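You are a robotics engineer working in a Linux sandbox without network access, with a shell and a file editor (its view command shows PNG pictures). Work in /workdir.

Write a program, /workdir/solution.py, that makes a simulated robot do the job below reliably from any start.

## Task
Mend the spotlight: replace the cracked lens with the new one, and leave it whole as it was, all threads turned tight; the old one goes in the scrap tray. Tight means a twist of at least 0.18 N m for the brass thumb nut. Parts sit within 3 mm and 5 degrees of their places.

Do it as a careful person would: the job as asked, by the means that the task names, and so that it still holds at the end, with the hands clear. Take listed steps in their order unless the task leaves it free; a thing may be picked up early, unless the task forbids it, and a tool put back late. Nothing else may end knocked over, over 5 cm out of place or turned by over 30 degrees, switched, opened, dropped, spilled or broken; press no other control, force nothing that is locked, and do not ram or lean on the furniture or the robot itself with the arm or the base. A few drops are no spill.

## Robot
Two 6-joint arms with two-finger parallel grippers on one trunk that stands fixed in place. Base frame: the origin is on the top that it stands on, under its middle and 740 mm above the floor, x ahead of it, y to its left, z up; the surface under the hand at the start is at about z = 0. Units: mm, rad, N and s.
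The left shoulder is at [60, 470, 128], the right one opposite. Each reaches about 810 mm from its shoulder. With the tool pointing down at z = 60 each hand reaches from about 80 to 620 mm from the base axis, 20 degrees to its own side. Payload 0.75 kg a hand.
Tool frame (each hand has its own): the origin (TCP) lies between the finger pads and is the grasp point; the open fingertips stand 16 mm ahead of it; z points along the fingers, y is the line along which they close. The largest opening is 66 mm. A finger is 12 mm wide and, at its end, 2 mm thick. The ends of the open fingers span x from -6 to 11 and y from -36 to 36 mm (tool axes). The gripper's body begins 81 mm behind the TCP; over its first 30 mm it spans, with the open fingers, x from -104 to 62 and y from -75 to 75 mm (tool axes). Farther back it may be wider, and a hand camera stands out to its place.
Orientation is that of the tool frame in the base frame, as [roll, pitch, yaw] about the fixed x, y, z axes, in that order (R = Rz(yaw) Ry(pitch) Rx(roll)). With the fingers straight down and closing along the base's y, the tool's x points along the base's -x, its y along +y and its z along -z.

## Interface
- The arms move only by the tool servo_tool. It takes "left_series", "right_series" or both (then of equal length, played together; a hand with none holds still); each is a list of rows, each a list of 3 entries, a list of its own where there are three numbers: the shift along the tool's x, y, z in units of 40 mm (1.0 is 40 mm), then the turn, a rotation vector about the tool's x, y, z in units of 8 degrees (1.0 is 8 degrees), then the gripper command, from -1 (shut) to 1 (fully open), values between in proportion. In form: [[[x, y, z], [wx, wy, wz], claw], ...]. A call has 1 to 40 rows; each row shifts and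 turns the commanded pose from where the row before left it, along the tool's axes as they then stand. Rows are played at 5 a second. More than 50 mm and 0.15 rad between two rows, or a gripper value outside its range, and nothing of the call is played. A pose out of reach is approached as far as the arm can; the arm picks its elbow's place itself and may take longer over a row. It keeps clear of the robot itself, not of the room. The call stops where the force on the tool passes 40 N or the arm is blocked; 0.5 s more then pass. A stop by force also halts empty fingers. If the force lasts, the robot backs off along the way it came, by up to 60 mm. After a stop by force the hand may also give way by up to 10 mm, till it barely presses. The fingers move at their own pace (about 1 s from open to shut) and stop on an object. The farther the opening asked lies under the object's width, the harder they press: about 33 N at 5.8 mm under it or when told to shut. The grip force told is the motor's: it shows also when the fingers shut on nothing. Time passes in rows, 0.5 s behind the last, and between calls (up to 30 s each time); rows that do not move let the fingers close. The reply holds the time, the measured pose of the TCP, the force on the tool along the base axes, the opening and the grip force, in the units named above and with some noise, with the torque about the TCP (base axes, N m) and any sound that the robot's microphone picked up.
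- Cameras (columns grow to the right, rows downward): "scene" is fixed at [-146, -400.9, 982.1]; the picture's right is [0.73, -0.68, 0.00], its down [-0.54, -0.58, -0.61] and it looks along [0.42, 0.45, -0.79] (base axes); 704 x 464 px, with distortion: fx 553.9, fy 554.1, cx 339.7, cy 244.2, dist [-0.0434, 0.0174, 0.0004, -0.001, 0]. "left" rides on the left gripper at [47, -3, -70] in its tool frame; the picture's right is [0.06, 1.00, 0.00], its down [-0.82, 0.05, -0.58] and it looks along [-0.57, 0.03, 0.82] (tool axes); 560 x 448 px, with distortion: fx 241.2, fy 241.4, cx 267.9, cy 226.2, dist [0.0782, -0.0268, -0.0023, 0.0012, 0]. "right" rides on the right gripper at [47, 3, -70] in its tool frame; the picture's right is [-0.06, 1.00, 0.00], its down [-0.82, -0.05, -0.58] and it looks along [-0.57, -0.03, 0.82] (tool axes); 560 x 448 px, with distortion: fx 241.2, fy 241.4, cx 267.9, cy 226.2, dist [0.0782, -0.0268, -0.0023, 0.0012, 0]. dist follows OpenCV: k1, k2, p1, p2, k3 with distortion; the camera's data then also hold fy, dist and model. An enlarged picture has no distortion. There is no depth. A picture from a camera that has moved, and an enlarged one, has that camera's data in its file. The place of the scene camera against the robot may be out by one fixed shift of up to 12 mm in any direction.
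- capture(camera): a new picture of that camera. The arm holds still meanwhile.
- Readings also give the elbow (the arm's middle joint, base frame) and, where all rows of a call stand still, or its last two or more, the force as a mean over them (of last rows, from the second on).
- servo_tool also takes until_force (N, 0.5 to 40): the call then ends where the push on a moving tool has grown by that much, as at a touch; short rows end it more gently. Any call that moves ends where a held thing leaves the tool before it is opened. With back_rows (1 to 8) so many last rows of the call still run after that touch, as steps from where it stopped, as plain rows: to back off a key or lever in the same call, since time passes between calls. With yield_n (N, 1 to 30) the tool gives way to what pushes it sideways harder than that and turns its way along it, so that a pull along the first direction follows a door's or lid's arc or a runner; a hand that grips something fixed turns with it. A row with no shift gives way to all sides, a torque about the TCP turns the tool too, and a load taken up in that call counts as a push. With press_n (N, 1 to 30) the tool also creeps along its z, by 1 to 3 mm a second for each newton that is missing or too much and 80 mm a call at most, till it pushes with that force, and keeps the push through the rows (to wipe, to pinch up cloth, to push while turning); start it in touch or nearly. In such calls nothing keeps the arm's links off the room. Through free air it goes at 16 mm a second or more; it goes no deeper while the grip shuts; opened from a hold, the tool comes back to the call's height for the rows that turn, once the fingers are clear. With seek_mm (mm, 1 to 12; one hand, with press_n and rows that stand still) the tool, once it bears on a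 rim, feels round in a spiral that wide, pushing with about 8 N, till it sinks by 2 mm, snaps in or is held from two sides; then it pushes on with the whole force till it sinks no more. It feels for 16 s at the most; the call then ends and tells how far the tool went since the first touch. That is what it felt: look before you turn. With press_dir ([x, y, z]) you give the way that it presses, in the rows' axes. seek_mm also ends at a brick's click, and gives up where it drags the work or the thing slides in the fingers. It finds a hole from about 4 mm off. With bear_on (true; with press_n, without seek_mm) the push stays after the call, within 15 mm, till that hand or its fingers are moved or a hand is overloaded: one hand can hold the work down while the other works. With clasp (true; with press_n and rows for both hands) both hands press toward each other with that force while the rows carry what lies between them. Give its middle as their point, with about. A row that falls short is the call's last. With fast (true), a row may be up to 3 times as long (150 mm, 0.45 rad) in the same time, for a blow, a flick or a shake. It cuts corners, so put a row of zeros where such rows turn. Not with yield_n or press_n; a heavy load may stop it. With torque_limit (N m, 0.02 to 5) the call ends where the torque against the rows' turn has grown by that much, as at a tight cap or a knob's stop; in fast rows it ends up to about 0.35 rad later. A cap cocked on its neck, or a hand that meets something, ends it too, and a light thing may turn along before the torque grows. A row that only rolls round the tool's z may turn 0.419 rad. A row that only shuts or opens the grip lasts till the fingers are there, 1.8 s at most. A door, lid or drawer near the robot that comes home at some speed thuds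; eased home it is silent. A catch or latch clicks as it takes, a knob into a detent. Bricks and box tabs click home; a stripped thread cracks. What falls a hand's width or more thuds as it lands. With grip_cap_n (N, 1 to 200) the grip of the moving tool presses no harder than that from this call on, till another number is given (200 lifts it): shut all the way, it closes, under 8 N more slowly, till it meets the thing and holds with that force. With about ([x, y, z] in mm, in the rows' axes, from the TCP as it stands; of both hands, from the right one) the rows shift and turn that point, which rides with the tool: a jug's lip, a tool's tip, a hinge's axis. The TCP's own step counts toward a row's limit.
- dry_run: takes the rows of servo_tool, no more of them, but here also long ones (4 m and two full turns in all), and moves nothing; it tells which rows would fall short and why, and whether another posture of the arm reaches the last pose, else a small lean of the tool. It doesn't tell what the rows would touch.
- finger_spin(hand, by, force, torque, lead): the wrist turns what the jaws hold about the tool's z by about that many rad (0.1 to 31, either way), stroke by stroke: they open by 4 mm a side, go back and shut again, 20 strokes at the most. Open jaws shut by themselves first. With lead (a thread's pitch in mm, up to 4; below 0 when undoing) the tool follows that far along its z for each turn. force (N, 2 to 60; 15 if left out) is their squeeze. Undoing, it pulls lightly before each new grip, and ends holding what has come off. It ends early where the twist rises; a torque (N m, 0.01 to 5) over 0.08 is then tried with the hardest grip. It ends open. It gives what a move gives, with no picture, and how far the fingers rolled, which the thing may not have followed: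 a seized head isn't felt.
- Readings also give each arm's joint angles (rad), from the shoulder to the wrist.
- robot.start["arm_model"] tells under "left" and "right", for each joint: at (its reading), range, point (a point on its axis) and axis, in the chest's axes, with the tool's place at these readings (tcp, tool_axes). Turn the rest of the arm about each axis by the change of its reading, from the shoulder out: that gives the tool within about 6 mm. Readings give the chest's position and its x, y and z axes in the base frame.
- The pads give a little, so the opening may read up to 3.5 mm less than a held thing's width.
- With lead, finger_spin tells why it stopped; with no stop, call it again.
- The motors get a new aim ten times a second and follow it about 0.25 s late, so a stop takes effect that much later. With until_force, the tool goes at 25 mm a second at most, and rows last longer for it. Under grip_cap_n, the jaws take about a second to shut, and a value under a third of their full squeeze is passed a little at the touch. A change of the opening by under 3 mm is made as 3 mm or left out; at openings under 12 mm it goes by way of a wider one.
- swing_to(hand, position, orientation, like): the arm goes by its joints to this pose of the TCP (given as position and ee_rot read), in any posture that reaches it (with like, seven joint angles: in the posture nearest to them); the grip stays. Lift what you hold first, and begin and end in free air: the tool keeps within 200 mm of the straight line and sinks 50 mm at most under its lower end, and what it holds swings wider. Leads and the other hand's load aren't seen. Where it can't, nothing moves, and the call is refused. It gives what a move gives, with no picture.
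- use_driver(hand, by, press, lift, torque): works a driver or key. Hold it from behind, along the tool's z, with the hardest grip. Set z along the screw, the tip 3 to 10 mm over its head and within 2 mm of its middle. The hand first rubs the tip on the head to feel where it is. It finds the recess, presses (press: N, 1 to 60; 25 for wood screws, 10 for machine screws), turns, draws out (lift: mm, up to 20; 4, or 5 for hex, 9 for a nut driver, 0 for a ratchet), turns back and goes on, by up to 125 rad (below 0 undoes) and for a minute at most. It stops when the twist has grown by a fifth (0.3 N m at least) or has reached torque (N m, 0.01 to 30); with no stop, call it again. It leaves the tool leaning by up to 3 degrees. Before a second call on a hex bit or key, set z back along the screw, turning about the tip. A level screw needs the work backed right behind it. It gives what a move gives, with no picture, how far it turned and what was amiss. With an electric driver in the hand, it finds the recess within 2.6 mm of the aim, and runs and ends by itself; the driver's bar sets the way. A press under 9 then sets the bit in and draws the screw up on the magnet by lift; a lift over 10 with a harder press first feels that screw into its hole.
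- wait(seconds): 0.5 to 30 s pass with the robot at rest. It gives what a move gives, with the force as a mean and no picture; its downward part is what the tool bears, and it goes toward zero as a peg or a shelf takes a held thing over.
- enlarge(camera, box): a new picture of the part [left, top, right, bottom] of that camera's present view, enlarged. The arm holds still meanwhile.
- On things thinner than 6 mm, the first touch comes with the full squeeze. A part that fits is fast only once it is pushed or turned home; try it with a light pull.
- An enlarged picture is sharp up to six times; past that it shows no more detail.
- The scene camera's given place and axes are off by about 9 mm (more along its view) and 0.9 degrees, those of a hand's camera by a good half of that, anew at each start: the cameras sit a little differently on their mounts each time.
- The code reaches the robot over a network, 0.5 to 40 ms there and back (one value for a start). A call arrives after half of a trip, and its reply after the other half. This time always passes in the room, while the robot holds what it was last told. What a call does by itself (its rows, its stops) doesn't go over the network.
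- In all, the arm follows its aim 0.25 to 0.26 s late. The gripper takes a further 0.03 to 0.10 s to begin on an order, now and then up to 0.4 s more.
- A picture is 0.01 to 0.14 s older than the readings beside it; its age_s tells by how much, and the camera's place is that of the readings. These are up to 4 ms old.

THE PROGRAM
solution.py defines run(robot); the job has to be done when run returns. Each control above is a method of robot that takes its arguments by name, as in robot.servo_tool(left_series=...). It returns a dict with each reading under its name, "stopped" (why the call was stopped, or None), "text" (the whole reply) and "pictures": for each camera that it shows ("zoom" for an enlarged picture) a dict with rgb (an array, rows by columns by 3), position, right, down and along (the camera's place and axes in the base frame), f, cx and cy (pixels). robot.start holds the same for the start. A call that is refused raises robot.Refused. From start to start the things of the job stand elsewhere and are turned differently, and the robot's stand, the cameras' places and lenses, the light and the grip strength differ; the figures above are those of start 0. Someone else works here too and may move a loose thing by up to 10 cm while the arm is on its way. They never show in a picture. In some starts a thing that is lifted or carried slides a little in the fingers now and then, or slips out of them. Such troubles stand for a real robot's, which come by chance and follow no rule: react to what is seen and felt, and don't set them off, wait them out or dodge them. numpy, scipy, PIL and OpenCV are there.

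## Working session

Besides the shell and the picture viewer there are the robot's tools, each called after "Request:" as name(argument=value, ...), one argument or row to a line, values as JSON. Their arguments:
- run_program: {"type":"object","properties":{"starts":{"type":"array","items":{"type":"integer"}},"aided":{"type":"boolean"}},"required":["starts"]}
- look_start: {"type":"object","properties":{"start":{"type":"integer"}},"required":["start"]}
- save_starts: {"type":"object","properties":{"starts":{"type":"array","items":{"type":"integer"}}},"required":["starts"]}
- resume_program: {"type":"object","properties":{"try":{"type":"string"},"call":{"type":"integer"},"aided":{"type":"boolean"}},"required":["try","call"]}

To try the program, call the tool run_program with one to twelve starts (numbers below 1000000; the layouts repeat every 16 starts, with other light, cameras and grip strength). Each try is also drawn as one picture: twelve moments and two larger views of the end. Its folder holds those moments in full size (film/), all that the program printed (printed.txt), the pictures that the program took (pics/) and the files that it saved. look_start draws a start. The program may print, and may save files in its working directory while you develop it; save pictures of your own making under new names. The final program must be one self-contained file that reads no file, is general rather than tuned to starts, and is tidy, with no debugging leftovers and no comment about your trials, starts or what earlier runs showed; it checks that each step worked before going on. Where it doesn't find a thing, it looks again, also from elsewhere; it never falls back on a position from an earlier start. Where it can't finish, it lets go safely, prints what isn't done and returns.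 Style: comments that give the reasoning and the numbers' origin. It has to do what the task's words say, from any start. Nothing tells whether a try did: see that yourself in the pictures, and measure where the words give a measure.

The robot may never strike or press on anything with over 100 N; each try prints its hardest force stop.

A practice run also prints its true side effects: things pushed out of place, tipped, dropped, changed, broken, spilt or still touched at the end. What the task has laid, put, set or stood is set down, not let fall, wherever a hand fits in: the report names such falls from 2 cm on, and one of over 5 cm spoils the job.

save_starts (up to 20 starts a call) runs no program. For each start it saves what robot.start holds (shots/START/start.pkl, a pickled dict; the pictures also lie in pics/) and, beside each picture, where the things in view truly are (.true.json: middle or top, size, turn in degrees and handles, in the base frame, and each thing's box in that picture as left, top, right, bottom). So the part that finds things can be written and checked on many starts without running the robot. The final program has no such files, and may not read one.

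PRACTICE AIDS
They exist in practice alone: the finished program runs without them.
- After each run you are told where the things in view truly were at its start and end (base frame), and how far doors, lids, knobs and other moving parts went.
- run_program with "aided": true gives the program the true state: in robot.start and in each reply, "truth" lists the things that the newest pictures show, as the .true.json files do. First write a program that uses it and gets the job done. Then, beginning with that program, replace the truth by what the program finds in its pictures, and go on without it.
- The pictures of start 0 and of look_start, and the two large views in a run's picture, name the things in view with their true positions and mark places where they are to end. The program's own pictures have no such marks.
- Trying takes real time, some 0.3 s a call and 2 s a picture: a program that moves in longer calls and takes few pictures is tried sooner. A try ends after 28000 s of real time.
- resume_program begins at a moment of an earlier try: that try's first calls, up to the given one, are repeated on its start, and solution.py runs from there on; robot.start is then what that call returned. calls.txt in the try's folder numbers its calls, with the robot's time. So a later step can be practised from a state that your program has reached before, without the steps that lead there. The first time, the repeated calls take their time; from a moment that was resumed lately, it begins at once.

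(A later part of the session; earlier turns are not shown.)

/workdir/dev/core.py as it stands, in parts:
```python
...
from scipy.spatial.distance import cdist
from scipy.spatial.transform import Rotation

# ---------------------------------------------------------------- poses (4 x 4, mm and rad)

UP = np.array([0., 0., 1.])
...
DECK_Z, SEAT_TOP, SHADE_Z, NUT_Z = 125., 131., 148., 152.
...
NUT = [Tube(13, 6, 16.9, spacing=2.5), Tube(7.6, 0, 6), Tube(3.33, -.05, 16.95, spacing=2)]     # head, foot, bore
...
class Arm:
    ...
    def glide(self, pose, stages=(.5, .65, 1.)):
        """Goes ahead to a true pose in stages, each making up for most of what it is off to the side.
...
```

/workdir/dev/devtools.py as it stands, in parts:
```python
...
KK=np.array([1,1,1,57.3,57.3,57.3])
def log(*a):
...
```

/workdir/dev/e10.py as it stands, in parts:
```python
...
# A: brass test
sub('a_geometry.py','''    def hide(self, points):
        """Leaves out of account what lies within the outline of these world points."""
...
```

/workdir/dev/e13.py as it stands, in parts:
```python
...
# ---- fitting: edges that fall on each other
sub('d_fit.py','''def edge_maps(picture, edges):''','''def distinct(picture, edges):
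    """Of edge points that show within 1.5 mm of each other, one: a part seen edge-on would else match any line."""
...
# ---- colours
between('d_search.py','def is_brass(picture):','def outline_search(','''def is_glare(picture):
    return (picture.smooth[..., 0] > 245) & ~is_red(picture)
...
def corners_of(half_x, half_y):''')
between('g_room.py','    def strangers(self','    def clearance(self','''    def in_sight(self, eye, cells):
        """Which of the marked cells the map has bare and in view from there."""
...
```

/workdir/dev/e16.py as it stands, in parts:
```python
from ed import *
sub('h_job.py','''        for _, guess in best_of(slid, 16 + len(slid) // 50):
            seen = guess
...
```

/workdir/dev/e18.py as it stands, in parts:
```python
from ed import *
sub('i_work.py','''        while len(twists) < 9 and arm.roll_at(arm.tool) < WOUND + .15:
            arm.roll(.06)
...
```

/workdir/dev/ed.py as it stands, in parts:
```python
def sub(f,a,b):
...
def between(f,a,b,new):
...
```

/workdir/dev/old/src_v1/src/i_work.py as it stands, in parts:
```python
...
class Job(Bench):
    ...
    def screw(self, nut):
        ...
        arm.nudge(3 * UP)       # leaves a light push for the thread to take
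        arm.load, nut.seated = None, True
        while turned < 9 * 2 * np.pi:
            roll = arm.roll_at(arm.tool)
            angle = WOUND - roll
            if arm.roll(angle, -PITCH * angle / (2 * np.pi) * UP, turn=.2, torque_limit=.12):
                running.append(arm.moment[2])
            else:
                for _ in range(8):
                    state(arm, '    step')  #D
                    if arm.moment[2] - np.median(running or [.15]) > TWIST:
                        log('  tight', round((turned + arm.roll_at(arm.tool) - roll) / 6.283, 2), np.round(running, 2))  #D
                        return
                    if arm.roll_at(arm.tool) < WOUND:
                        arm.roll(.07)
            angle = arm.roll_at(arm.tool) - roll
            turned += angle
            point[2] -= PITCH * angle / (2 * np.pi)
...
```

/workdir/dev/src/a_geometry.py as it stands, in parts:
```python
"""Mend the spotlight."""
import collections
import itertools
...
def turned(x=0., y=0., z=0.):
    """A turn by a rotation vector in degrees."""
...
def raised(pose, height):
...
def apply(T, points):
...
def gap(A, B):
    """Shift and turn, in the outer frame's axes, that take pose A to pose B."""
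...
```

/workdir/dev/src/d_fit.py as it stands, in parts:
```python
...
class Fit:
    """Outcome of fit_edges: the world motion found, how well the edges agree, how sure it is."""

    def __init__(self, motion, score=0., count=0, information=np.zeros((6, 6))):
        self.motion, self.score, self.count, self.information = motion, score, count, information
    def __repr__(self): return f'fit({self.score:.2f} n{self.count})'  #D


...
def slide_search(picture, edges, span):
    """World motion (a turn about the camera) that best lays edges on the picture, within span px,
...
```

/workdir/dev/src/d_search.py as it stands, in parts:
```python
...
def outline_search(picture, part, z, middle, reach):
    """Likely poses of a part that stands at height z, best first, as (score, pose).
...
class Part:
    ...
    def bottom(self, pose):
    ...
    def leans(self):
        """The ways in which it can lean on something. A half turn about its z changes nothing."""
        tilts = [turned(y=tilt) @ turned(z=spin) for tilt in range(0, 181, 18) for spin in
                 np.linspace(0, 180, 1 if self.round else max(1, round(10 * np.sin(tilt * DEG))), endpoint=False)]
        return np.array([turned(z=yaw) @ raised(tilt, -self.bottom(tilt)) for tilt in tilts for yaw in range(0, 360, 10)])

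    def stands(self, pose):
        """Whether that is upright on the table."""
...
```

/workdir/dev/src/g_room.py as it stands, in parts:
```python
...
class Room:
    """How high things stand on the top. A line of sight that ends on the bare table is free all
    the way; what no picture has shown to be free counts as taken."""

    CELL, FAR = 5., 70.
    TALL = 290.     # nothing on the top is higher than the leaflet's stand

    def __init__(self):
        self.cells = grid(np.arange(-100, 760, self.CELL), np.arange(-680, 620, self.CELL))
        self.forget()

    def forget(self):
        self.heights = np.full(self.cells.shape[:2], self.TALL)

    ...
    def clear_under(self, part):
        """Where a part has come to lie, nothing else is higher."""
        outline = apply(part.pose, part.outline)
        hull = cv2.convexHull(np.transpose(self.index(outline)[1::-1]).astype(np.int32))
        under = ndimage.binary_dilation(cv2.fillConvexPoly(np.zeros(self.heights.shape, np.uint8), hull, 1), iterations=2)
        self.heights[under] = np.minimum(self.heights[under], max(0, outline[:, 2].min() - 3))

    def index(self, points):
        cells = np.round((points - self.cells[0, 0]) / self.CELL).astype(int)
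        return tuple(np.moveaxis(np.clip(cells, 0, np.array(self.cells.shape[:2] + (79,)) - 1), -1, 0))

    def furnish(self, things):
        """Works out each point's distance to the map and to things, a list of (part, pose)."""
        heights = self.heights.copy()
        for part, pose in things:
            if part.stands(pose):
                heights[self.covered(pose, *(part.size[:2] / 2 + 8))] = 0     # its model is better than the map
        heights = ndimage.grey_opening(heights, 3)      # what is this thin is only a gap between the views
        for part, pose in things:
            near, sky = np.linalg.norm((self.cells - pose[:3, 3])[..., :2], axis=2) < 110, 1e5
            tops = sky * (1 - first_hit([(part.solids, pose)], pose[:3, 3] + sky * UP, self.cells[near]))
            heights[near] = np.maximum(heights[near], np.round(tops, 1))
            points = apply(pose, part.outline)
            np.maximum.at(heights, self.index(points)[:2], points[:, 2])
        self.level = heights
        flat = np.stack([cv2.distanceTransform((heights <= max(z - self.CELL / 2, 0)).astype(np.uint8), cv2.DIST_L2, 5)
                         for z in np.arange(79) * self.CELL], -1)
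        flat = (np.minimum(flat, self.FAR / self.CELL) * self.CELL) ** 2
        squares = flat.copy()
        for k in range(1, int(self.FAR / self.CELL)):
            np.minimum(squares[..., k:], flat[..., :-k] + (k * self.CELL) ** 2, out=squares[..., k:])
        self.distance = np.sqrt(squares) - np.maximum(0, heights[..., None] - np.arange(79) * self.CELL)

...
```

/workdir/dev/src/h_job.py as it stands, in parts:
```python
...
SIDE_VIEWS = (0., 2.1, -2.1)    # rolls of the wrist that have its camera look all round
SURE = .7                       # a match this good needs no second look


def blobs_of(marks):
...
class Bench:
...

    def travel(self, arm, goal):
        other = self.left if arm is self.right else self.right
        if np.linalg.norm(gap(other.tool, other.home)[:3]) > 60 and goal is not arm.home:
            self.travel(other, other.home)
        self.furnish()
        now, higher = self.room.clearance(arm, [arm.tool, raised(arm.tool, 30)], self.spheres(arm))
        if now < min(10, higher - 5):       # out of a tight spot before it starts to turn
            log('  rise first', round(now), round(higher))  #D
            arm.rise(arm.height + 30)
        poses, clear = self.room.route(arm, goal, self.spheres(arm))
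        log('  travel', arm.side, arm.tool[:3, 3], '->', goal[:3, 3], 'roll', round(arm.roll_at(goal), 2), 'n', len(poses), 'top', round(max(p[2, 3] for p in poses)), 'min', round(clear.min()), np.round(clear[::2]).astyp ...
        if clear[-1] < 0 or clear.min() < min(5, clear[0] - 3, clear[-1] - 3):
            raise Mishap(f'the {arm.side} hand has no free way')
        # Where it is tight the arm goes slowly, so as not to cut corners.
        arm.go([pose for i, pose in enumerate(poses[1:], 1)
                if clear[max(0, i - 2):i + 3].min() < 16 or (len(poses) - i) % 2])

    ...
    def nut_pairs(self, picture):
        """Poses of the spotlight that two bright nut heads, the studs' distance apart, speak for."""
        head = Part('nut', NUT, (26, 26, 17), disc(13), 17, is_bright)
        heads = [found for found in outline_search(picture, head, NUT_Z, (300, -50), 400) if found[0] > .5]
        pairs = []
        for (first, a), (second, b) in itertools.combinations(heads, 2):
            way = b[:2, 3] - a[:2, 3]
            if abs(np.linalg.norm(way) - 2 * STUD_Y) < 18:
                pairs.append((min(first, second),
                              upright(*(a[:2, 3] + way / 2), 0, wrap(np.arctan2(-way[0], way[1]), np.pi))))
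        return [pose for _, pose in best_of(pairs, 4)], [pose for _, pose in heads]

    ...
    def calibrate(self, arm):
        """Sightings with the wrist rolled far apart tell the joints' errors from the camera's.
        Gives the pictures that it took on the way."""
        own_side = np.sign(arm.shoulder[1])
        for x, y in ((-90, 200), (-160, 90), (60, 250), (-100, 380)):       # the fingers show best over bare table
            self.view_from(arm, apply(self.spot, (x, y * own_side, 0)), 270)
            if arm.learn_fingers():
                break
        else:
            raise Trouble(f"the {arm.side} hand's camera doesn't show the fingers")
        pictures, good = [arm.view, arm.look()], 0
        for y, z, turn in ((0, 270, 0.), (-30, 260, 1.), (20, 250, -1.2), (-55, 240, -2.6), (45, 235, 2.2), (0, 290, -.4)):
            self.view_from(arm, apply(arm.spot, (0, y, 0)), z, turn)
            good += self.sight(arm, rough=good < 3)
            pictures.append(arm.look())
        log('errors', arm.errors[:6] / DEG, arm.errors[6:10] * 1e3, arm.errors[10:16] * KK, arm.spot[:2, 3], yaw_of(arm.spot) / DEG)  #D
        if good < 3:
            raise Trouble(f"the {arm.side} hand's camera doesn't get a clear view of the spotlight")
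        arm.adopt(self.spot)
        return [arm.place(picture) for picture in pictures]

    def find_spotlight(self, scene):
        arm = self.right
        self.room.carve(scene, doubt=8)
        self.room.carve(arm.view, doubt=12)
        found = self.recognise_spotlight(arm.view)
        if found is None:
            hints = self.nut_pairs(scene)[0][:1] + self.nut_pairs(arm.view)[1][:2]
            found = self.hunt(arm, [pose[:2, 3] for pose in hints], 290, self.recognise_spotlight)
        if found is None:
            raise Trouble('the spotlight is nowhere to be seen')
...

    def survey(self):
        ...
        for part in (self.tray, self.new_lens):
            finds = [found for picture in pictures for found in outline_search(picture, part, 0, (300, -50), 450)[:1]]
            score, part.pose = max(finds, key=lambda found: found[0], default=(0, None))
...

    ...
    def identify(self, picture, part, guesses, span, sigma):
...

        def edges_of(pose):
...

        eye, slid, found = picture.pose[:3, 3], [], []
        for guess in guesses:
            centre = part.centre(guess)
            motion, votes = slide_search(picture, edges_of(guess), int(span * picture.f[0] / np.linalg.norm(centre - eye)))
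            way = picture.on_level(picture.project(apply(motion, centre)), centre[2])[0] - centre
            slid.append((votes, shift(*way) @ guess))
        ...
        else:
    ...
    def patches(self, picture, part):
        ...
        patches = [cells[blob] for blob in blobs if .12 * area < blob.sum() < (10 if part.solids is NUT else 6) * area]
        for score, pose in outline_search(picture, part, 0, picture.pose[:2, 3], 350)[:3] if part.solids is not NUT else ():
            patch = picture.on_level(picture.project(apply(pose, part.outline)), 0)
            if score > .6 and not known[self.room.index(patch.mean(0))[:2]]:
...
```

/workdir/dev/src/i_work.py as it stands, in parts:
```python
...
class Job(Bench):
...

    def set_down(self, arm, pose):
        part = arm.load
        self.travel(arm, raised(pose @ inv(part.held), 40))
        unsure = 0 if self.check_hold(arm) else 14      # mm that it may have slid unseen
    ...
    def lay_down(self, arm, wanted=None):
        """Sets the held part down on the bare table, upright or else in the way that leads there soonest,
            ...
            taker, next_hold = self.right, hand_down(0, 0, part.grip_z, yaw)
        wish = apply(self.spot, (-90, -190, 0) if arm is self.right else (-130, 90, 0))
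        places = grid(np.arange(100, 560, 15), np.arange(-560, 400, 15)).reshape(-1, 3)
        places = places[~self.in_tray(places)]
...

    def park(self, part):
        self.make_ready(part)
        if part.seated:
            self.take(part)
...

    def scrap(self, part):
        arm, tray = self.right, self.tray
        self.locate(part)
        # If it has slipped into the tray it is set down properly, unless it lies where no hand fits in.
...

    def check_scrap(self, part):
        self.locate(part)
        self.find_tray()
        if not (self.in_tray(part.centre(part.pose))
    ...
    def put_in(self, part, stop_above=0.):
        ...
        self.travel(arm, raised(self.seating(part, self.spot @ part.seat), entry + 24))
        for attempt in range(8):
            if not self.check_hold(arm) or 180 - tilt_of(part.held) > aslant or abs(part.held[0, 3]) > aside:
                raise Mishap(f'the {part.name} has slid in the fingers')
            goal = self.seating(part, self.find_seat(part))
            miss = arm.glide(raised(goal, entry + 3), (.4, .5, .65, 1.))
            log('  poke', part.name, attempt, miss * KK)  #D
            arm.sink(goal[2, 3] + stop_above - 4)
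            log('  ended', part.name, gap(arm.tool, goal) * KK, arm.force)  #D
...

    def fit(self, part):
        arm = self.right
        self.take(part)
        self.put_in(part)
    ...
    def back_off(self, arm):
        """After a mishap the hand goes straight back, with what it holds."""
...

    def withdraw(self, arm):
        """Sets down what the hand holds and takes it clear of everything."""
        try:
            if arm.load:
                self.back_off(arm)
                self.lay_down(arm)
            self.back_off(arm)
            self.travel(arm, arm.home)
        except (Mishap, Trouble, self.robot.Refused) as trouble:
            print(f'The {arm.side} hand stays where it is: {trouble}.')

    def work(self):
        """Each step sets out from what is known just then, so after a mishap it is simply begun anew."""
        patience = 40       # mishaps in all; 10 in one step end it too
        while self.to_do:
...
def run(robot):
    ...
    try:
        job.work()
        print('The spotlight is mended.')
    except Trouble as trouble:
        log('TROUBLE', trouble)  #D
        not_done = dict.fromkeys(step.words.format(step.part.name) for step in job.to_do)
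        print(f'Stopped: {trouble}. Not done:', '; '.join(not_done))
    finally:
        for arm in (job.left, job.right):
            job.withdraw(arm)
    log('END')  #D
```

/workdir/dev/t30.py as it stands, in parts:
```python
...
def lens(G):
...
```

View /workdir/runs/045_start125/film.png

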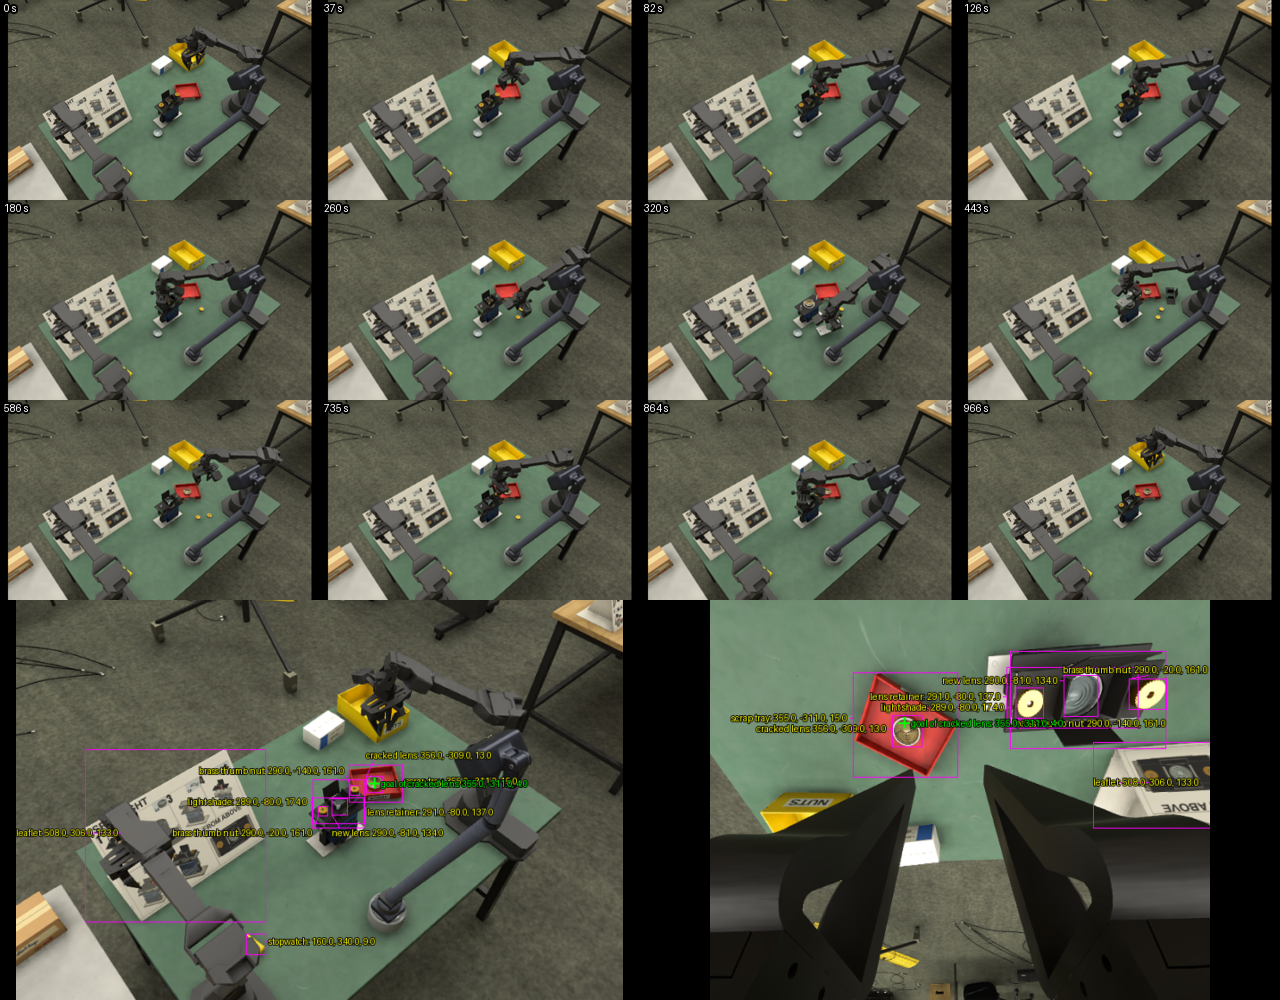

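```bash
cd /workdir/dev; cat > final.sh <<'EOF'
#!/bin/bash
# builds the final, stripped file
cd /workdir/dev; cat src/*.py > core.py
python3 - "${1:-/workdir/solution.py}" <<'PY'
import re,sys
s=''.join(l for l in open('core.py') if not l.rstrip().endswith('#D'))
s=re.sub(r'\n{2,}(# -{20,})',r'\n\n\n\1',s).replace('Rotation\n\n\n# ---','Rotation\n\n# ---')
s=re.sub(r'\n{4,}','\n\n\n',s)
open(sys.argv[1],'w').write(s)
PY
python3 -m py_compile "${1:-/workdir/solution.py}"
EOF
chmod +x final.sh; ./final.sh /tmp/f.py; wc /tmp/f.py; awk 'length>120{print FNR": "length": "substr($0,1,70)}' /tmp/f.py; python3 - <<'EOF'
import ast,collections,builtins,re
src=open('/tmp/f.py').read();t=ast.parse(src)
defs=[];uses=collections.Counter()
for n in ast.walk(t):
    if isinstance(n,(ast.FunctionDef,ast.ClassDef)):defs.append(n.name)
    if isinstance(n,ast.Name):
        (defs.append(n.id) if isinstance(n.ctx,ast.Store) else uses.update([n.id]))
    if isinstance(n,ast.Attribute):
        (defs.append(n.attr) if isinstance(n.ctx,ast.Store) else uses.update([n.attr]))
print('unused',sorted({d for d in defs if not uses[d]}))
args={a.arg for n in ast.walk(t) if isinstance(n,ast.arguments) for a in n.args+n.kwonlyargs+[x for x in(n.vararg,n.kwarg) if x]}
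imps={(a.asname or a.name) for n in ast.walk(t) if isinstance(n,(ast.Import,ast.ImportFrom)) for a in n.names}
exc={n.name for n in ast.walk(t) if isinstance(n,ast.ExceptHandler)}
print('undefined',sorted({n.id for n in ast.walk(t) if isinstance(n,ast.Name) and isinstance(n.ctx,ast.Load)}-set(defs)-args-imps-exc-set(dir(builtins))))
for f in ast.walk(t):
    if isinstance(f,ast.FunctionDef):
        st={n.id for n in ast.walk(f) if isinstance(n,ast.Name) and isinstance(n.ctx,ast.Store)}|{a.arg for a in f.args.args}
        ld={n.id for n in ast.walk(f) if isinstance(n,ast.Name) and isinstance(n.ctx,ast.Load)}
        if st-ld-{'_','self'}:print(f.name,st-ld-{'_','self'})
print(sorted(((f.end_lineno-f.lineno,f.name) for f in ast.walk(t) if isinstance(f,ast.FunctionDef)),reverse=True)[:8])
EOF
```

```text
  2225  14271 114121 /tmp/f.py
621: 122:         return np.array([turned(z=yaw) @ raised(tilt, -self.bottom(til
1058: 122:         under = ndimage.binary_dilation(cv2.fillConvexPoly(np.zeros(se
1390: 123:         for y, z, turn in ((0, 270, 0.), (-30, 260, 1.), (20, 250, -1.
1505: 123:             motion, votes = slide_search(picture, edges_of(guess), int
1553: 124:         for score, pose in outline_search(picture, part, 0, picture.po
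unused ['_', 'attempt']
undefined []
edges {'eye'}
put_in {'miss', 'attempt'}
[(51, 'route'), (40, 'on_spotlight'), (36, 'identify'), (32, '__init__'), (31, 'make_ready'), (29, 'patches'), (28, 'judge'), (28, 'fit_edges')]
```

```bash
cd /workdir/dev; cat > e19.py <<'EOF'
from ed import *
sub('a_geometry.py','"""Mend the spotlight."""\n','''"""Mends the spotlight: thumb nuts, shade and retainer come off, the cracked lens goes in the scrap tray,
and the new lens, the retainer, the shade and the nuts go back on.

The parts have about 1 mm of play, while the arms' readings are off by several mm and degrees. So
  - each thing is found by its colour and outline, then measured by fitting a model's edges to a close picture;
  - each arm learns its own errors from pictures of the spotlight, which is bolted down, and of its fingers;
  - the pictures also give a map of the free space, in which ways and places to set parts down are chosen;
  - each step sets out from what is known just then and is checked by sight or feel. A part that has been moved
    or has fallen is searched for and stood upright, and the step is begun anew.
The right hand does the work. The left one only brings what lies out of the right one's reach.
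"""
''')
sub('d_fit.py','''    """Outcome of fit_edges: the world motion found, how well the edges agree, how sure it is."""
''','''    """Outcome of fit_edges: the world motion found, how well the edges agree, and how sure it is.
    The score is about the share of the model's edges that the picture has. As some are always too faint,
    the right pose gets 0.6 to 0.9; laid over other things a model gets up to about 0.45."""
''')
sub('d_search.py','''        return np.array([turned(z=yaw) @ raised(tilt, -self.bottom(tilt)) for tilt in tilts for yaw in range(0, 360, 10)])
''','''        return np.array([turned(z=yaw) @ raised(tilt, -self.bottom(tilt))
                         for tilt in tilts for yaw in range(0, 360, 10)])
''')
sub('g_room.py','''        under = ndimage.binary_dilation(cv2.fillConvexPoly(np.zeros(self.heights.shape, np.uint8), hull, 1), iterations=2)
''','''        under = cv2.fillConvexPoly(np.zeros(self.heights.shape, np.uint8), hull, 1)
        under = ndimage.binary_dilation(under, iterations=2)
''')
sub('g_room.py','''    CELL, FAR = 5., 70.
''','''    CELL, FAR = 5., 70.     # mm: the grid, and the distance beyond which things don't matter
    LAYERS = 79             # of cells, up to the highest that a hand goes
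''')
f='/workdir/dev/src/g_room.py';s=open(f).read().replace('+ (79,))','+ (self.LAYERS,))').replace('''                         for z in np.arange(79) * self.CELL], -1)''','''                         for z in layers], -1)''').replace('heights[..., None] - np.arange(79) * self.CELL)','heights[..., None] - layers)').replace('''        self.level = heights
''','''        self.level = heights  #D
        layers = np.arange(self.LAYERS) * self.CELL
''');open(f,'w').write(s)
sub('h_job.py','''        for y, z, turn in ((0, 270, 0.), (-30, 260, 1.), (20, 250, -1.2), (-55, 240, -2.6), (45, 235, 2.2), (0, 290, -.4)):
''','''        for y, z, turn in ((0, 270, 0.), (-30, 260, 1.), (20, 250, -1.2),       # 35 mm and more over the flaps
                           (-55, 240, -2.6), (45, 235, 2.2), (0, 290, -.4)):
''')
sub('h_job.py','''        eye, slid, found = picture.pose[:3, 3], [], []
        for guess in guesses:
            centre = part.centre(guess)
            motion, votes = slide_search(picture, edges_of(guess), int(span * picture.f[0] / np.linalg.norm(centre - eye)))
''','''        slid, found = [], []
        for guess in guesses:
            centre = part.centre(guess)
            pixels = int(span * picture.f[0] / np.linalg.norm(centre - picture.pose[:3, 3]))
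            motion, votes = slide_search(picture, edges_of(guess), pixels)
''')
sub('h_job.py','''        for score, pose in outline_search(picture, part, 0, picture.pose[:2, 3], 350)[:3] if part.solids is not NUT else ():
''','''        outlines = [] if part.solids is NUT else outline_search(picture, part, 0, picture.pose[:2, 3], 350)
        for score, pose in outlines[:3]:
''')
sub('h_job.py','''SURE = .7                       # a match this good needs no second look
''','''SURE = .7                       # a match this good needs no second look
IN_REACH = (300, -50), 450      # the middle and radius of the part of the top where the hands can work
''')
sub('h_job.py','outline_search(picture, head, NUT_Z, (300, -50), 400)','outline_search(picture, head, NUT_Z, *IN_REACH)')
sub('h_job.py','outline_search(picture, part, 0, (300, -50), 450)','outline_search(picture, part, 0, *IN_REACH)')
sub('h_job.py','''    def travel(self, arm, goal):
''','''    def travel(self, arm, goal):
        """Takes a hand to a pose by a free way, once the other one is out of the way."""
''')
sub('h_job.py','''    def find_spotlight(self, scene):
''','''    def find_spotlight(self, scene):
        """The first sighting, from where the right hand is or else from over what looks like its nuts."""
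''')
sub('i_work.py','''        for attempt in range(8):
''','''        for _ in range(8):
''')
sub('i_work.py','''            miss = arm.glide(raised(goal, entry + 3), (.4, .5, .65, 1.))
            log('  poke', part.name, attempt, miss * KK)  #D
''','''            arm.glide(raised(goal, entry + 3), (.4, .5, .65, 1.))
            log('  poke', part.name, gap(arm.tool, raised(goal, entry + 3)) * KK)  #D
''')
sub('i_work.py','''        wish = apply(self.spot, (-90, -190, 0) if arm is self.right else (-130, 90, 0))
''','''        # Beside the spotlight, so that the ways are short and the right hand reaches it either way.
        wish = apply(self.spot, (-90, -190, 0) if arm is self.right else (-130, 90, 0))
''')
sub('i_work.py','''    def set_down(self, arm, pose):
''','''    def set_down(self, arm, pose):
        """Lowers the held part to a pose, and lets go only once it is felt to bear on something."""
''')
sub('i_work.py','''    def park(self, part):
''','''    def park(self, part):
        """Sees to it that a part is off the spotlight and stands ready on the table."""
''')
sub('i_work.py','''    def scrap(self, part):
''','''    def scrap(self, part):
        """Sets a part down in the middle of the tray, which is looked for just before."""
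''')
sub('i_work.py','''    def check_scrap(self, part):
''','''    def check_scrap(self, part):
        """Someone may have moved the tray or the lens. If they are apart, the scrapping is done again."""
''')
sub('i_work.py','''    def fit(self, part):
''','''    def fit(self, part):
        """Puts a part in its place in the spotlight, and looks whether it sits there."""
''')
between('i_work.py','    def withdraw(self, arm):','    def work(self):','''    def withdraw(self, arm):
        """Sets down what the hand holds and takes it clear of everything."""
        for _ in range(3):
            try:
                if arm.load:
                    self.back_off(arm)
                    self.lay_down(arm)
                self.back_off(arm)
                self.travel(arm, arm.home)
                return
            except (Mishap, self.robot.Refused) as mishap:
                print(f'The {arm.side} hand is not back yet: {mishap}.')

''')
between('i_work.py','''    try:
        job.work()''',None,'''    try:
        job.work()
        print('The spotlight is mended.')
    except Exception as trouble:        # whatever it is, the hands still have to be emptied and taken away
        log('TROUBLE', trouble, __import__('traceback').format_exc())  #D
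        not_done = dict.fromkeys(step.words.format(step.part.name) for step in job.to_do)
        print(f'Stopped: {trouble}. Not done:', '; '.join(not_done))
    for arm in (job.left, job.right):
        job.withdraw(arm)
    log('END')  #D
''')
EOF
python3 e19.py && ./final.sh /tmp/f.py; awk 'length>120{print FNR": "length": "substr($0,1,70)}' /tmp/f.py; grep -n "79\b" /tmp/f.py; grep -n -i 'log(\|keep(\|#D\|pickle\|open(\|trial\|start [0-9]\|earlier' /tmp/f.py; tail -62 /tmp/f.py
```

```text
1038:    LAYERS = 79             # of cells, up to the highest that a hand goes
492:    colour = np.log(cv2.GaussianBlur(picture.smooth, (0, 0), 1.) + 3)
1500:            return np.log(np.median(picture.sample(picture.smooth, apply(face, around(0, 0, z, r, .7)[:, :3])), 0) + 3)
            miss = self.wind_back(point - sunk * UP, -WOUND, miss)
            self.shut_on(arm, nut, nut.width)
        arm.rise(arm.height + 30)
        if sunk < RUN - 1.5:
            raise Mishap(f'the {nut.name} binds before it is down')
        self.check_seat(nut)

    # -- the whole job

    def back_off(self, arm):
        """After a mishap the hand goes straight back, with what it holds."""
        if not arm.load and arm.claw == -1:
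            arm.grip(max(arm.width + 10, 30))
        if arm.height < 250:
            self.furnish()
            now, then = self.room.clearance(arm, [arm.tool, backed(arm.tool, 45)], self.spheres(arm))
            if then > min(now, 10):
                arm.nudge(-45 * arm.tool[:3, 2], 8.)
        if arm.sightings:
            self.room.carve(arm.look(), doubt=2)

    def withdraw(self, arm):
        """Sets down what the hand holds and takes it clear of everything."""
        for _ in range(3):
            try:
                if arm.load:
                    self.back_off(arm)
                    self.lay_down(arm)
                self.back_off(arm)
                self.travel(arm, arm.home)
                return
            except (Mishap, self.robot.Refused) as mishap:
                print(f'The {arm.side} hand is not back yet: {mishap}.')

    def work(self):
        """Each step sets out from what is known just then, so after a mishap it is simply begun anew."""
        patience = 40       # mishaps in all; 10 in one step end it too
        while self.to_do:
            step = self.to_do[0]
            try:
                for arm in (self.left, self.right) if self.mishaps else ():
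                    self.back_off(arm)
                step.do(step.part)
                del self.to_do[0]
                self.mishaps, self.failed = 0, []
            except (Mishap, self.robot.Refused) as mishap:
                self.mishaps, patience = self.mishaps + 1, patience - 1
                if self.mishaps == 10 or not patience:
                    raise Trouble(mishap) from None
                print(f'Trying again: {mishap}.')


def run(robot):
    job = Job(robot)
    try:
        job.work()
        print('The spotlight is mended.')
    except Exception as trouble:        # whatever it is, the hands still have to be emptied and taken away
        not_done = dict.fromkeys(step.words.format(step.part.name) for step in job.to_do)
        print(f'Stopped: {trouble}. Not done:', '; '.join(not_done))
    for arm in (job.left, job.right):
        job.withdraw(arm)
```

```bash
cd /workdir/dev; ./final.sh; cp -r src old/src_v9; cp /workdir/solution.py old/final_v9.py; wc -l /workdir/solution.py; md5sum /workdir/solution.py
```

```text
2253 /workdir/solution.py
f6ca4793c6d533cb623f1e7e617cbb47  /workdir/solution.py
```

Request:
run_program(
  starts=[131,132,133,134,135,136,137,138,139,140,141,144],
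)

```text
start 131: the program ran to its end; ended at 928 s after 560 calls; force stops 0; side effects: none; picture: runs/046_start131/film.png
truly, at the start (base frame, mm): new lens middle [144.0, -21.0, 9.0], turned -130.0 degrees; lens retainer middle [290.0, -80.0, 137.0], turned -90.0 degrees; light shade middle [290.0, -80.0, 174.0], turned -90.0 degrees; brass thumb nut middle [290.0, -20.0, 160.0], turned -90.0 degrees; brass thumb nut middle [290.0, -140.0, 160.0], turned -90.0 degrees; cracked lens middle [290.0, -80.0, 134.0], turned -90.0 degrees; scrap tray top [247.0, -292.0, 4.0], turned -96.0 degrees; scrap tray middle [247.0, -292.0, 15.0], turned -96.0 degrees; leaflet middle [461.0, 282.0, 133.0], turned -94.0 degrees; stopwatch middle [160.0, 340.0, 9.0], turned -78.0 degrees
truly, at the end (base frame, mm): new lens middle [291.0, -80.0, 134.0], turned 154.0 degrees; lens retainer middle [290.0, -79.0, 137.0], turned -90.0 degrees; light shade middle [289.0, -79.0, 174.0], turned -90.0 degrees; brass thumb nut middle [290.0, -20.0, 161.0], turned 62.0 degrees; brass thumb nut middle [290.0, -140.0, 161.0], turned -88.0 degrees; cracked lens middle [243.0, -290.0, 13.0], turned -75.0 degrees; scrap tray top [247.0, -292.0, 4.0], turned -96.0 degrees; scrap tray middle [247.0, -292.0, 15.0], turned -96.0 degrees; leaflet middle [461.0, 282.0, 133.0], turned -94.0 degrees; stopwatch middle [160.0, 340.0, 9.0], turned -78.0 degrees
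Trying again: the right nut is not where it was.
The spotlight is mended.

start 132: the program ran to its end; ended at 789 s after 507 calls; force stops 0; side effects: none; picture: runs/046_start132/film.png
truly, at the start (base frame, mm): new lens middle [168.0, 29.0, 9.0], turned 120.0 degrees; lens retainer middle [290.0, -80.0, 137.0], turned -90.0 degrees; light shade middle [290.0, -80.0, 174.0], turned -90.0 degrees; brass thumb nut middle [290.0, -20.0, 160.0], turned -90.0 degrees; brass thumb nut middle [290.0, -140.0, 160.0], turned -90.0 degrees; cracked lens middle [290.0, -80.0, 134.0], turned -90.0 degrees; scrap tray top [386.0, -383.0, 4.0], turned -103.0 degrees; scrap tray middle [386.0, -383.0, 15.0], turned -103.0 degrees; leaflet middle [497.0, 292.0, 133.0], turned -110.0 degrees; stopwatch middle [160.0, 340.0, 9.0], turned -78.0 degrees
truly, at the end (base frame, mm): new lens middle [291.0, -80.0, 134.0], turned 1.0 degrees; lens retainer middle [290.0, -80.0, 137.0], turned -89.0 degrees; light shade middle [290.0, -80.0, 174.0], turned -90.0 degrees; brass thumb nut middle [290.0, -20.0, 161.0], turned 106.0 degrees; brass thumb nut middle [290.0, -140.0, 161.0], turned 120.0 degrees; cracked lens middle [390.0, -390.0, 13.0], turned -74.0 degrees; scrap tray top [386.0, -383.0, 4.0], turned -103.0 degrees; scrap tray middle [386.0, -383.0, 15.0], turned -103.0 degrees; leaflet middle [497.0, 292.0, 133.0], turned -110.0 degrees; stopwatch middle [160.0, 340.0, 9.0], turned -78.0 degrees
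Trying again: the right nut is not where it was.
The spotlight is mended.

start 133: the program ran to its end; ended at 905 s after 587 calls; force stops 0; side effects: none; picture: runs/046_start133/film.png
truly, at the start (base frame, mm): new lens middle [246.0, -220.0, 9.0], turned -28.0 degrees; lens retainer middle [290.0, -80.0, 137.0], turned -90.0 degrees; light shade middle [290.0, -80.0, 174.0], turned -90.0 degrees; brass thumb nut middle [290.0, -20.0, 160.0], turned -90.0 degrees; brass thumb nut middle [290.0, -140.0, 160.0], turned -90.0 degrees; cracked lens middle [290.0, -80.0, 134.0], turned -90.0 degrees; scrap tray top [490.0, -336.0, 4.0], turned -87.0 degrees; leaflet middle [449.0, 315.0, 133.0], turned -89.0 degrees; scrap tray middle [490.0, -336.0, 15.0], turned -87.0 degrees
truly, at the end (base frame, mm): new lens middle [290.0, -81.0, 134.0], turned 52.0 degrees; lens retainer middle [289.0, -80.0, 137.0], turned -90.0 degrees; light shade middle [291.0, -80.0, 174.0], turned -90.0 degrees; brass thumb nut middle [290.0, -20.0, 160.0], turned 110.0 degrees; brass thumb nut middle [290.0, -140.0, 160.0], turned 103.0 degrees; cracked lens middle [489.0, -335.0, 13.0], turned -51.0 degrees; scrap tray top [490.0, -336.0, 4.0], turned -87.0 degrees; leaflet middle [449.0, 315.0, 133.0], turned -89.0 degrees; scrap tray middle [490.0, -336.0, 15.0], turned -87.0 degrees
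Trying again: the cracked lens has left the fingers.
Trying again: the retainer is not where it was.
The spotlight is mended.

start 134: the program ran to its end; ended at 802 s after 496 calls; force stops 0; side effects: none; picture: runs/046_start134/film.png
truly, at the start (base frame, mm): new lens middle [175.0, -58.0, 9.0], turned 95.0 degrees; lens retainer middle [290.0, -80.0, 137.0], turned -90.0 degrees; light shade middle [290.0, -80.0, 174.0], turned -90.0 degrees; brass thumb nut middle [290.0, -20.0, 160.0], turned -90.0 degrees; brass thumb nut middle [290.0, -140.0, 160.0], turned -90.0 degrees; cracked lens middle [290.0, -80.0, 134.0], turned -90.0 degrees; scrap tray top [377.0, -350.0, 4.0], turned -95.0 degrees; scrap tray middle [377.0, -350.0, 15.0], turned -95.0 degrees; stopwatch middle [160.0, 340.0, 9.0], turned -78.0 degrees
truly, at the end (base frame, mm): new lens middle [290.0, -81.0, 134.0], turned -55.0 degrees; lens retainer middle [290.0, -79.0, 137.0], turned -89.0 degrees; light shade middle [290.0, -80.0, 174.0], turned -90.0 degrees; brass thumb nut middle [290.0, -20.0, 161.0], turned 122.0 degrees; brass thumb nut middle [290.0, -140.0, 161.0], turned 123.0 degrees; cracked lens middle [374.0, -349.0, 13.0], turned -74.0 degrees; scrap tray top [377.0, -350.0, 4.0], turned -95.0 degrees; scrap tray middle [377.0, -350.0, 15.0], turned -95.0 degrees; stopwatch middle [160.0, 340.0, 9.0], turned -78.0 degrees
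The spotlight is mended.

start 135: the program ran to its end; ended at 771 s after 494 calls; force stops 0; side effects: none; picture: runs/046_start135/film.png
truly, at the start (base frame, mm): new lens middle [168.0, -59.0, 9.0], turned 176.0 degrees; lens retainer middle [290.0, -80.0, 137.0], turned -90.0 degrees; light shade middle [290.0, -80.0, 174.0], turned -90.0 degrees; brass thumb nut middle [290.0, -20.0, 160.0], turned -90.0 degrees; brass thumb nut middle [290.0, -140.0, 160.0], turned -90.0 degrees; cracked lens middle [290.0, -80.0, 134.0], turned -90.0 degrees; scrap tray top [303.0, -338.0, 4.0], turned -119.0 degrees; scrap tray middle [303.0, -338.0, 15.0], turned -119.0 degrees; stopwatch middle [160.0, 340.0, 9.0], turned -78.0 degrees; leaflet middle [482.0, 243.0, 133.0], turned -94.0 degrees
truly, at the end (base frame, mm): new lens middle [291.0, -80.0, 134.0], turned 11.0 degrees; lens retainer middle [290.0, -81.0, 137.0], turned -90.0 degrees; light shade middle [290.0, -80.0, 174.0], turned -90.0 degrees; brass thumb nut middle [290.0, -20.0, 161.0], turned 121.0 degrees; brass thumb nut middle [290.0, -140.0, 161.0], turned 166.0 degrees; cracked lens middle [302.0, -338.0, 13.0], turned -90.0 degrees; scrap tray top [303.0, -338.0, 4.0], turned -119.0 degrees; scrap tray middle [303.0, -338.0, 15.0], turned -119.0 degrees; stopwatch middle [160.0, 340.0, 9.0], turned -78.0 degrees; leaflet middle [482.0, 243.0, 133.0], turned -94.0 degrees
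The spotlight is mended.

start 136: the program ran to its end; ended at 857 s after 564 calls; force stops 0; side effects: none; picture: runs/046_start136/film.png
truly, at the start (base frame, mm): new lens middle [285.0, 87.0, 9.0], turned -161.0 degrees; lens retainer middle [290.0, -80.0, 137.0], turned -90.0 degrees; light shade middle [290.0, -80.0, 174.0], turned -90.0 degrees; brass thumb nut middle [290.0, -20.0, 160.0], turned -90.0 degrees; brass thumb nut middle [290.0, -140.0, 160.0], turned -90.0 degrees; cracked lens middle [290.0, -80.0, 134.0], turned -90.0 degrees; scrap tray top [387.0, -330.0, 4.0], turned -74.0 degrees; scrap tray middle [387.0, -330.0, 15.0], turned -74.0 degrees; stopwatch middle [160.0, 340.0, 9.0], turned -78.0 degrees; leaflet middle [564.0, 208.0, 133.0], turned -96.0 degrees
truly, at the end (base frame, mm): new lens middle [290.0, -80.0, 134.0], turned 95.0 degrees; lens retainer middle [290.0, -81.0, 137.0], turned -90.0 degrees; light shade middle [289.0, -80.0, 174.0], turned -90.0 degrees; brass thumb nut middle [290.0, -20.0, 161.0], turned 79.0 degrees; brass thumb nut middle [290.0, -140.0, 161.0], turned -102.0 degrees; cracked lens middle [387.0, -328.0, 13.0], turned -105.0 degrees; scrap tray top [387.0, -330.0, 4.0], turned -74.0 degrees; scrap tray middle [387.0, -330.0, 15.0], turned -74.0 degrees; stopwatch middle [160.0, 340.0, 9.0], turned -78.0 degrees; leaflet middle [564.0, 208.0, 133.0], turned -96.0 degrees
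Trying again: the new lens has left the fingers.
The spotlight is mended.

start 137: the program ran to its end; ended at 778 s after 477 calls; force stops 0; side effects: none; picture: runs/046_start137/film.png
truly, at the start (base frame, mm): new lens middle [398.0, -106.0, 9.0], turned 155.0 degrees; lens retainer middle [290.0, -80.0, 137.0], turned -90.0 degrees; light shade middle [290.0, -80.0, 174.0], turned -90.0 degrees; brass thumb nut middle [290.0, -20.0, 160.0], turned -90.0 degrees; brass thumb nut middle [290.0, -140.0, 160.0], turned -90.0 degrees; cracked lens middle [290.0, -80.0, 134.0], turned -90.0 degrees; scrap tray top [489.0, -314.0, 4.0], turned -87.0 degrees; scrap tray middle [489.0, -314.0, 15.0], turned -87.0 degrees; leaflet middle [520.0, 222.0, 133.0], turned -74.0 degrees
truly, at the end (base frame, mm): new lens middle [290.0, -81.0, 134.0], turned 141.0 degrees; lens retainer middle [291.0, -79.0, 137.0], turned -90.0 degrees; light shade middle [289.0, -79.0, 174.0], turned -90.0 degrees; brass thumb nut middle [290.0, -20.0, 161.0], turned 104.0 degrees; brass thumb nut middle [290.0, -140.0, 161.0], turned 116.0 degrees; cracked lens middle [489.0, -312.0, 13.0], turned 75.0 degrees; scrap tray top [489.0, -314.0, 4.0], turned -87.0 degrees; scrap tray middle [489.0, -314.0, 15.0], turned -87.0 degrees; leaflet middle [520.0, 222.0, 133.0], turned -74.0 degrees
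The spotlight is mended.

start 138: the program ran to its end; ended at 932 s after 597 calls; force stops 0; side effects: none; picture: runs/046_start138/film.png
truly, at the start (base frame, mm): new lens middle [432.0, 71.0, 9.0], turned -49.0 degrees; lens retainer middle [290.0, -80.0, 137.0], turned -90.0 degrees; light shade middle [290.0, -80.0, 174.0], turned -90.0 degrees; brass thumb nut middle [290.0, -20.0, 160.0], turned -90.0 degrees; brass thumb nut middle [290.0, -140.0, 160.0], turned -90.0 degrees; cracked lens middle [290.0, -80.0, 134.0], turned -90.0 degrees; scrap tray top [461.0, -279.0, 4.0], turned -67.0 degrees; stopwatch middle [160.0, 340.0, 9.0], turned -78.0 degrees; scrap tray middle [461.0, -279.0, 15.0], turned -67.0 degrees
truly, at the end (base frame, mm): new lens middle [290.0, -80.0, 134.0], turned -12.0 degrees; lens retainer middle [289.0, -81.0, 137.0], turned -90.0 degrees; light shade middle [291.0, -80.0, 174.0], turned -90.0 degrees; brass thumb nut middle [290.0, -20.0, 161.0], turned 103.0 degrees; brass thumb nut middle [290.0, -140.0, 161.0], turned 116.0 degrees; cracked lens middle [462.0, -280.0, 13.0], turned -91.0 degrees; scrap tray top [461.0, -279.0, 4.0], turned -67.0 degrees; scrap tray middle [461.0, -279.0, 15.0], turned -67.0 degrees
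Trying again: the new lens is not where it was.
The spotlight is mended.

start 139: the program ran to its end; ended at 866 s after 566 calls; force stops 0; side effects: none; picture: runs/046_start139/film.png
truly, at the start (base frame, mm): new lens middle [288.0, 76.0, 9.0], turned 167.0 degrees; lens retainer middle [290.0, -80.0, 137.0], turned -90.0 degrees; light shade middle [290.0, -80.0, 174.0], turned -90.0 degrees; brass thumb nut middle [290.0, -20.0, 160.0], turned -90.0 degrees; brass thumb nut middle [290.0, -140.0, 160.0], turned -90.0 degrees; cracked lens middle [290.0, -80.0, 134.0], turned -90.0 degrees; scrap tray top [320.0, -293.0, 4.0], turned -98.0 degrees; scrap tray middle [320.0, -293.0, 15.0], turned -98.0 degrees; stopwatch middle [160.0, 340.0, 9.0], turned -78.0 degrees; leaflet middle [542.0, 238.0, 133.0], turned -85.0 degrees
truly, at the end (base frame, mm): new lens middle [290.0, -81.0, 134.0], turned -104.0 degrees; lens retainer middle [290.0, -79.0, 137.0], turned -90.0 degrees; light shade middle [289.0, -79.0, 174.0], turned -90.0 degrees; brass thumb nut middle [290.0, -20.0, 161.0], turned 118.0 degrees; brass thumb nut middle [290.0, -140.0, 161.0], turned 98.0 degrees; cracked lens middle [320.0, -293.0, 13.0], turned -76.0 degrees; scrap tray top [320.0, -293.0, 4.0], turned -98.0 degrees; scrap tray middle [320.0, -293.0, 15.0], turned -98.0 degrees; stopwatch middle [160.0, 340.0, 9.0], turned -78.0 degrees; leaflet middle [542.0, 238.0, 133.0], turned -85.0 degrees
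The spotlight is mended.

start 140: the program ran to its end; ended at 882 s after 567 calls; force stops 0; side effects: none; picture: runs/046_start140/film.png
truly, at the start (base frame, mm): new lens middle [342.0, 68.0, 9.0], turned -11.0 degrees; lens retainer middle [290.0, -80.0, 137.0], turned -90.0 degrees; light shade middle [290.0, -80.0, 174.0], turned -90.0 degrees; brass thumb nut middle [290.0, -20.0, 160.0], turned -90.0 degrees; brass thumb nut middle [290.0, -140.0, 160.0], turned -90.0 degrees; cracked lens middle [290.0, -80.0, 134.0], turned -90.0 degrees; scrap tray top [411.0, -340.0, 4.0], turned -72.0 degrees; scrap tray middle [411.0, -340.0, 15.0], turned -72.0 degrees; stopwatch middle [160.0, 340.0, 9.0], turned -78.0 degrees
truly, at the end (base frame, mm): new lens middle [290.0, -80.0, 134.0], turned 93.0 degrees; lens retainer middle [291.0, -80.0, 137.0], turned -90.0 degrees; light shade middle [290.0, -79.0, 174.0], turned -90.0 degrees; brass thumb nut middle [290.0, -20.0, 161.0], turned 151.0 degrees; brass thumb nut middle [290.0, -140.0, 161.0], turned 79.0 degrees; cracked lens middle [410.0, -341.0, 13.0], turned -91.0 degrees; scrap tray top [411.0, -340.0, 4.0], turned -72.0 degrees; scrap tray middle [411.0, -340.0, 15.0], turned -72.0 degrees; stopwatch middle [160.0, 340.0, 9.0], turned -78.0 degrees
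The spotlight is mended.

start 141: the program ran to its end; ended at 803 s after 503 calls; force stops 0; side effects: none; picture: runs/046_start141/film.png
truly, at the start (base frame, mm): new lens middle [238.0, 46.0, 9.0], turned -156.0 degrees; lens retainer middle [290.0, -80.0, 137.0], turned -90.0 degrees; light shade middle [290.0, -80.0, 174.0], turned -90.0 degrees; brass thumb nut middle [290.0, -20.0, 160.0], turned -90.0 degrees; brass thumb nut middle [290.0, -140.0, 160.0], turned -90.0 degrees; cracked lens middle [290.0, -80.0, 134.0], turned -90.0 degrees; scrap tray top [355.0, -311.0, 4.0], turned -123.0 degrees; leaflet middle [508.0, 306.0, 133.0], turned -89.0 degrees; stopwatch middle [160.0, 340.0, 9.0], turned -78.0 degrees; scrap tray middle [355.0, -311.0, 15.0], turned -123.0 degrees
truly, at the end (base frame, mm): new lens middle [290.0, -81.0, 134.0], turned 54.0 degrees; lens retainer middle [289.0, -80.0, 137.0], turned -90.0 degrees; light shade middle [290.0, -79.0, 174.0], turned -91.0 degrees; brass thumb nut middle [290.0, -20.0, 160.0], turned 117.0 degrees; brass thumb nut middle [290.0, -140.0, 160.0], turned 58.0 degrees; cracked lens middle [359.0, -307.0, 13.0], turned -90.0 degrees; scrap tray top [355.0, -311.0, 4.0], turned -123.0 degrees; leaflet middle [508.0, 306.0, 133.0], turned -89.0 degrees; stopwatch middle [160.0, 340.0, 9.0], turned -78.0 degrees; scrap tray middle [355.0, -311.0, 15.0], turned -123.0 degrees
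The spotlight is mended.

start 144: the program ran to its end; ended at 1051 s after 670 calls; force stops 0; side effects: none; picture: runs/046_start144/film.png
truly, at the start (base frame, mm): new lens middle [325.0, 163.0, 9.0], turned 29.0 degrees; lens retainer middle [240.0, -80.0, 137.0], turned -90.0 degrees; light shade middle [240.0, -80.0, 174.0], turned -90.0 degrees; brass thumb nut middle [240.0, -20.0, 160.0], turned -90.0 degrees; brass thumb nut middle [240.0, -140.0, 160.0], turned -90.0 degrees; cracked lens middle [240.0, -80.0, 134.0], turned -90.0 degrees; scrap tray top [318.0, -257.0, 4.0], turned -119.0 degrees; scrap tray middle [318.0, -257.0, 15.0], turned -119.0 degrees; stopwatch middle [110.0, 340.0, 9.0], turned -78.0 degrees; leaflet middle [523.0, 193.0, 133.0], turned -87.0 degrees
truly, at the end (base frame, mm): new lens middle [240.0, -81.0, 134.0], turned 38.0 degrees; lens retainer middle [240.0, -80.0, 137.0], turned -90.0 degrees; light shade middle [239.0, -79.0, 174.0], turned -90.0 degrees; brass thumb nut middle [240.0, -20.0, 161.0], turned -14.0 degrees; brass thumb nut middle [240.0, -140.0, 161.0], turned 122.0 degrees; cracked lens middle [315.0, -263.0, 13.0], turned -90.0 degrees; scrap tray top [318.0, -257.0, 4.0], turned -119.0 degrees; scrap tray middle [318.0, -257.0, 15.0], turned -119.0 degrees; stopwatch middle [110.0, 340.0, 9.0], turned -78.0 degrees; leaflet middle [523.0, 193.0, 133.0], turned -87.0 degrees
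Trying again: the new lens has left the fingers.
Trying again: the left nut is not where it was.
The spotlight is mended.
```

```bash
cd /workdir; md5sum solution.py runs/046_start131/solution.py; ls runs/046_start133 runs/046_start133/film | tr '\n' ' '; python3 - <<'EOF'
import cv2,glob,numpy as np
T=[]
for r in sorted(glob.glob('/workdir/runs/046_*')):
    # the last close picture of the spotlight and the last wide one that the program took
    z=sorted(glob.glob(r+'/pics/*_zoom.png'),key=lambda p:int(p.split('/')[-1].split('_')[0]))
    f=cv2.imread(r+'/film.png')[600:1000,710:1210]
    im=np.hstack([cv2.resize(f[20:260],(400,192)),cv2.resize(cv2.imread(z[-2]),(200,192))])
    cv2.putText(im,r[-3:],(4,22),0,.8,(255,255,255),2);T.append(im)
cv2.imwrite('/workdir/pics/ends046.png',np.vstack([np.hstack(T[i:i+3]) for i in range(0,12,3)]))
print('ok',len(T))
EOF
```

```text
f6ca4793c6d533cb623f1e7e617cbb47  solution.py
f6ca4793c6d533cb623f1e7e617cbb47  runs/046_start131/solution.py
runs/046_start133: calls.txt film film.png pics printed.txt solution.py  runs/046_start133/film: 00_0s.png 01_36s.png 02_66s.png 03_105s.png 04_156s.png 05_224s.png 06_283s.png 07_388s.png 08_537s.png 09_701s.png 10_785s.png 11_905s.png ok 12
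```

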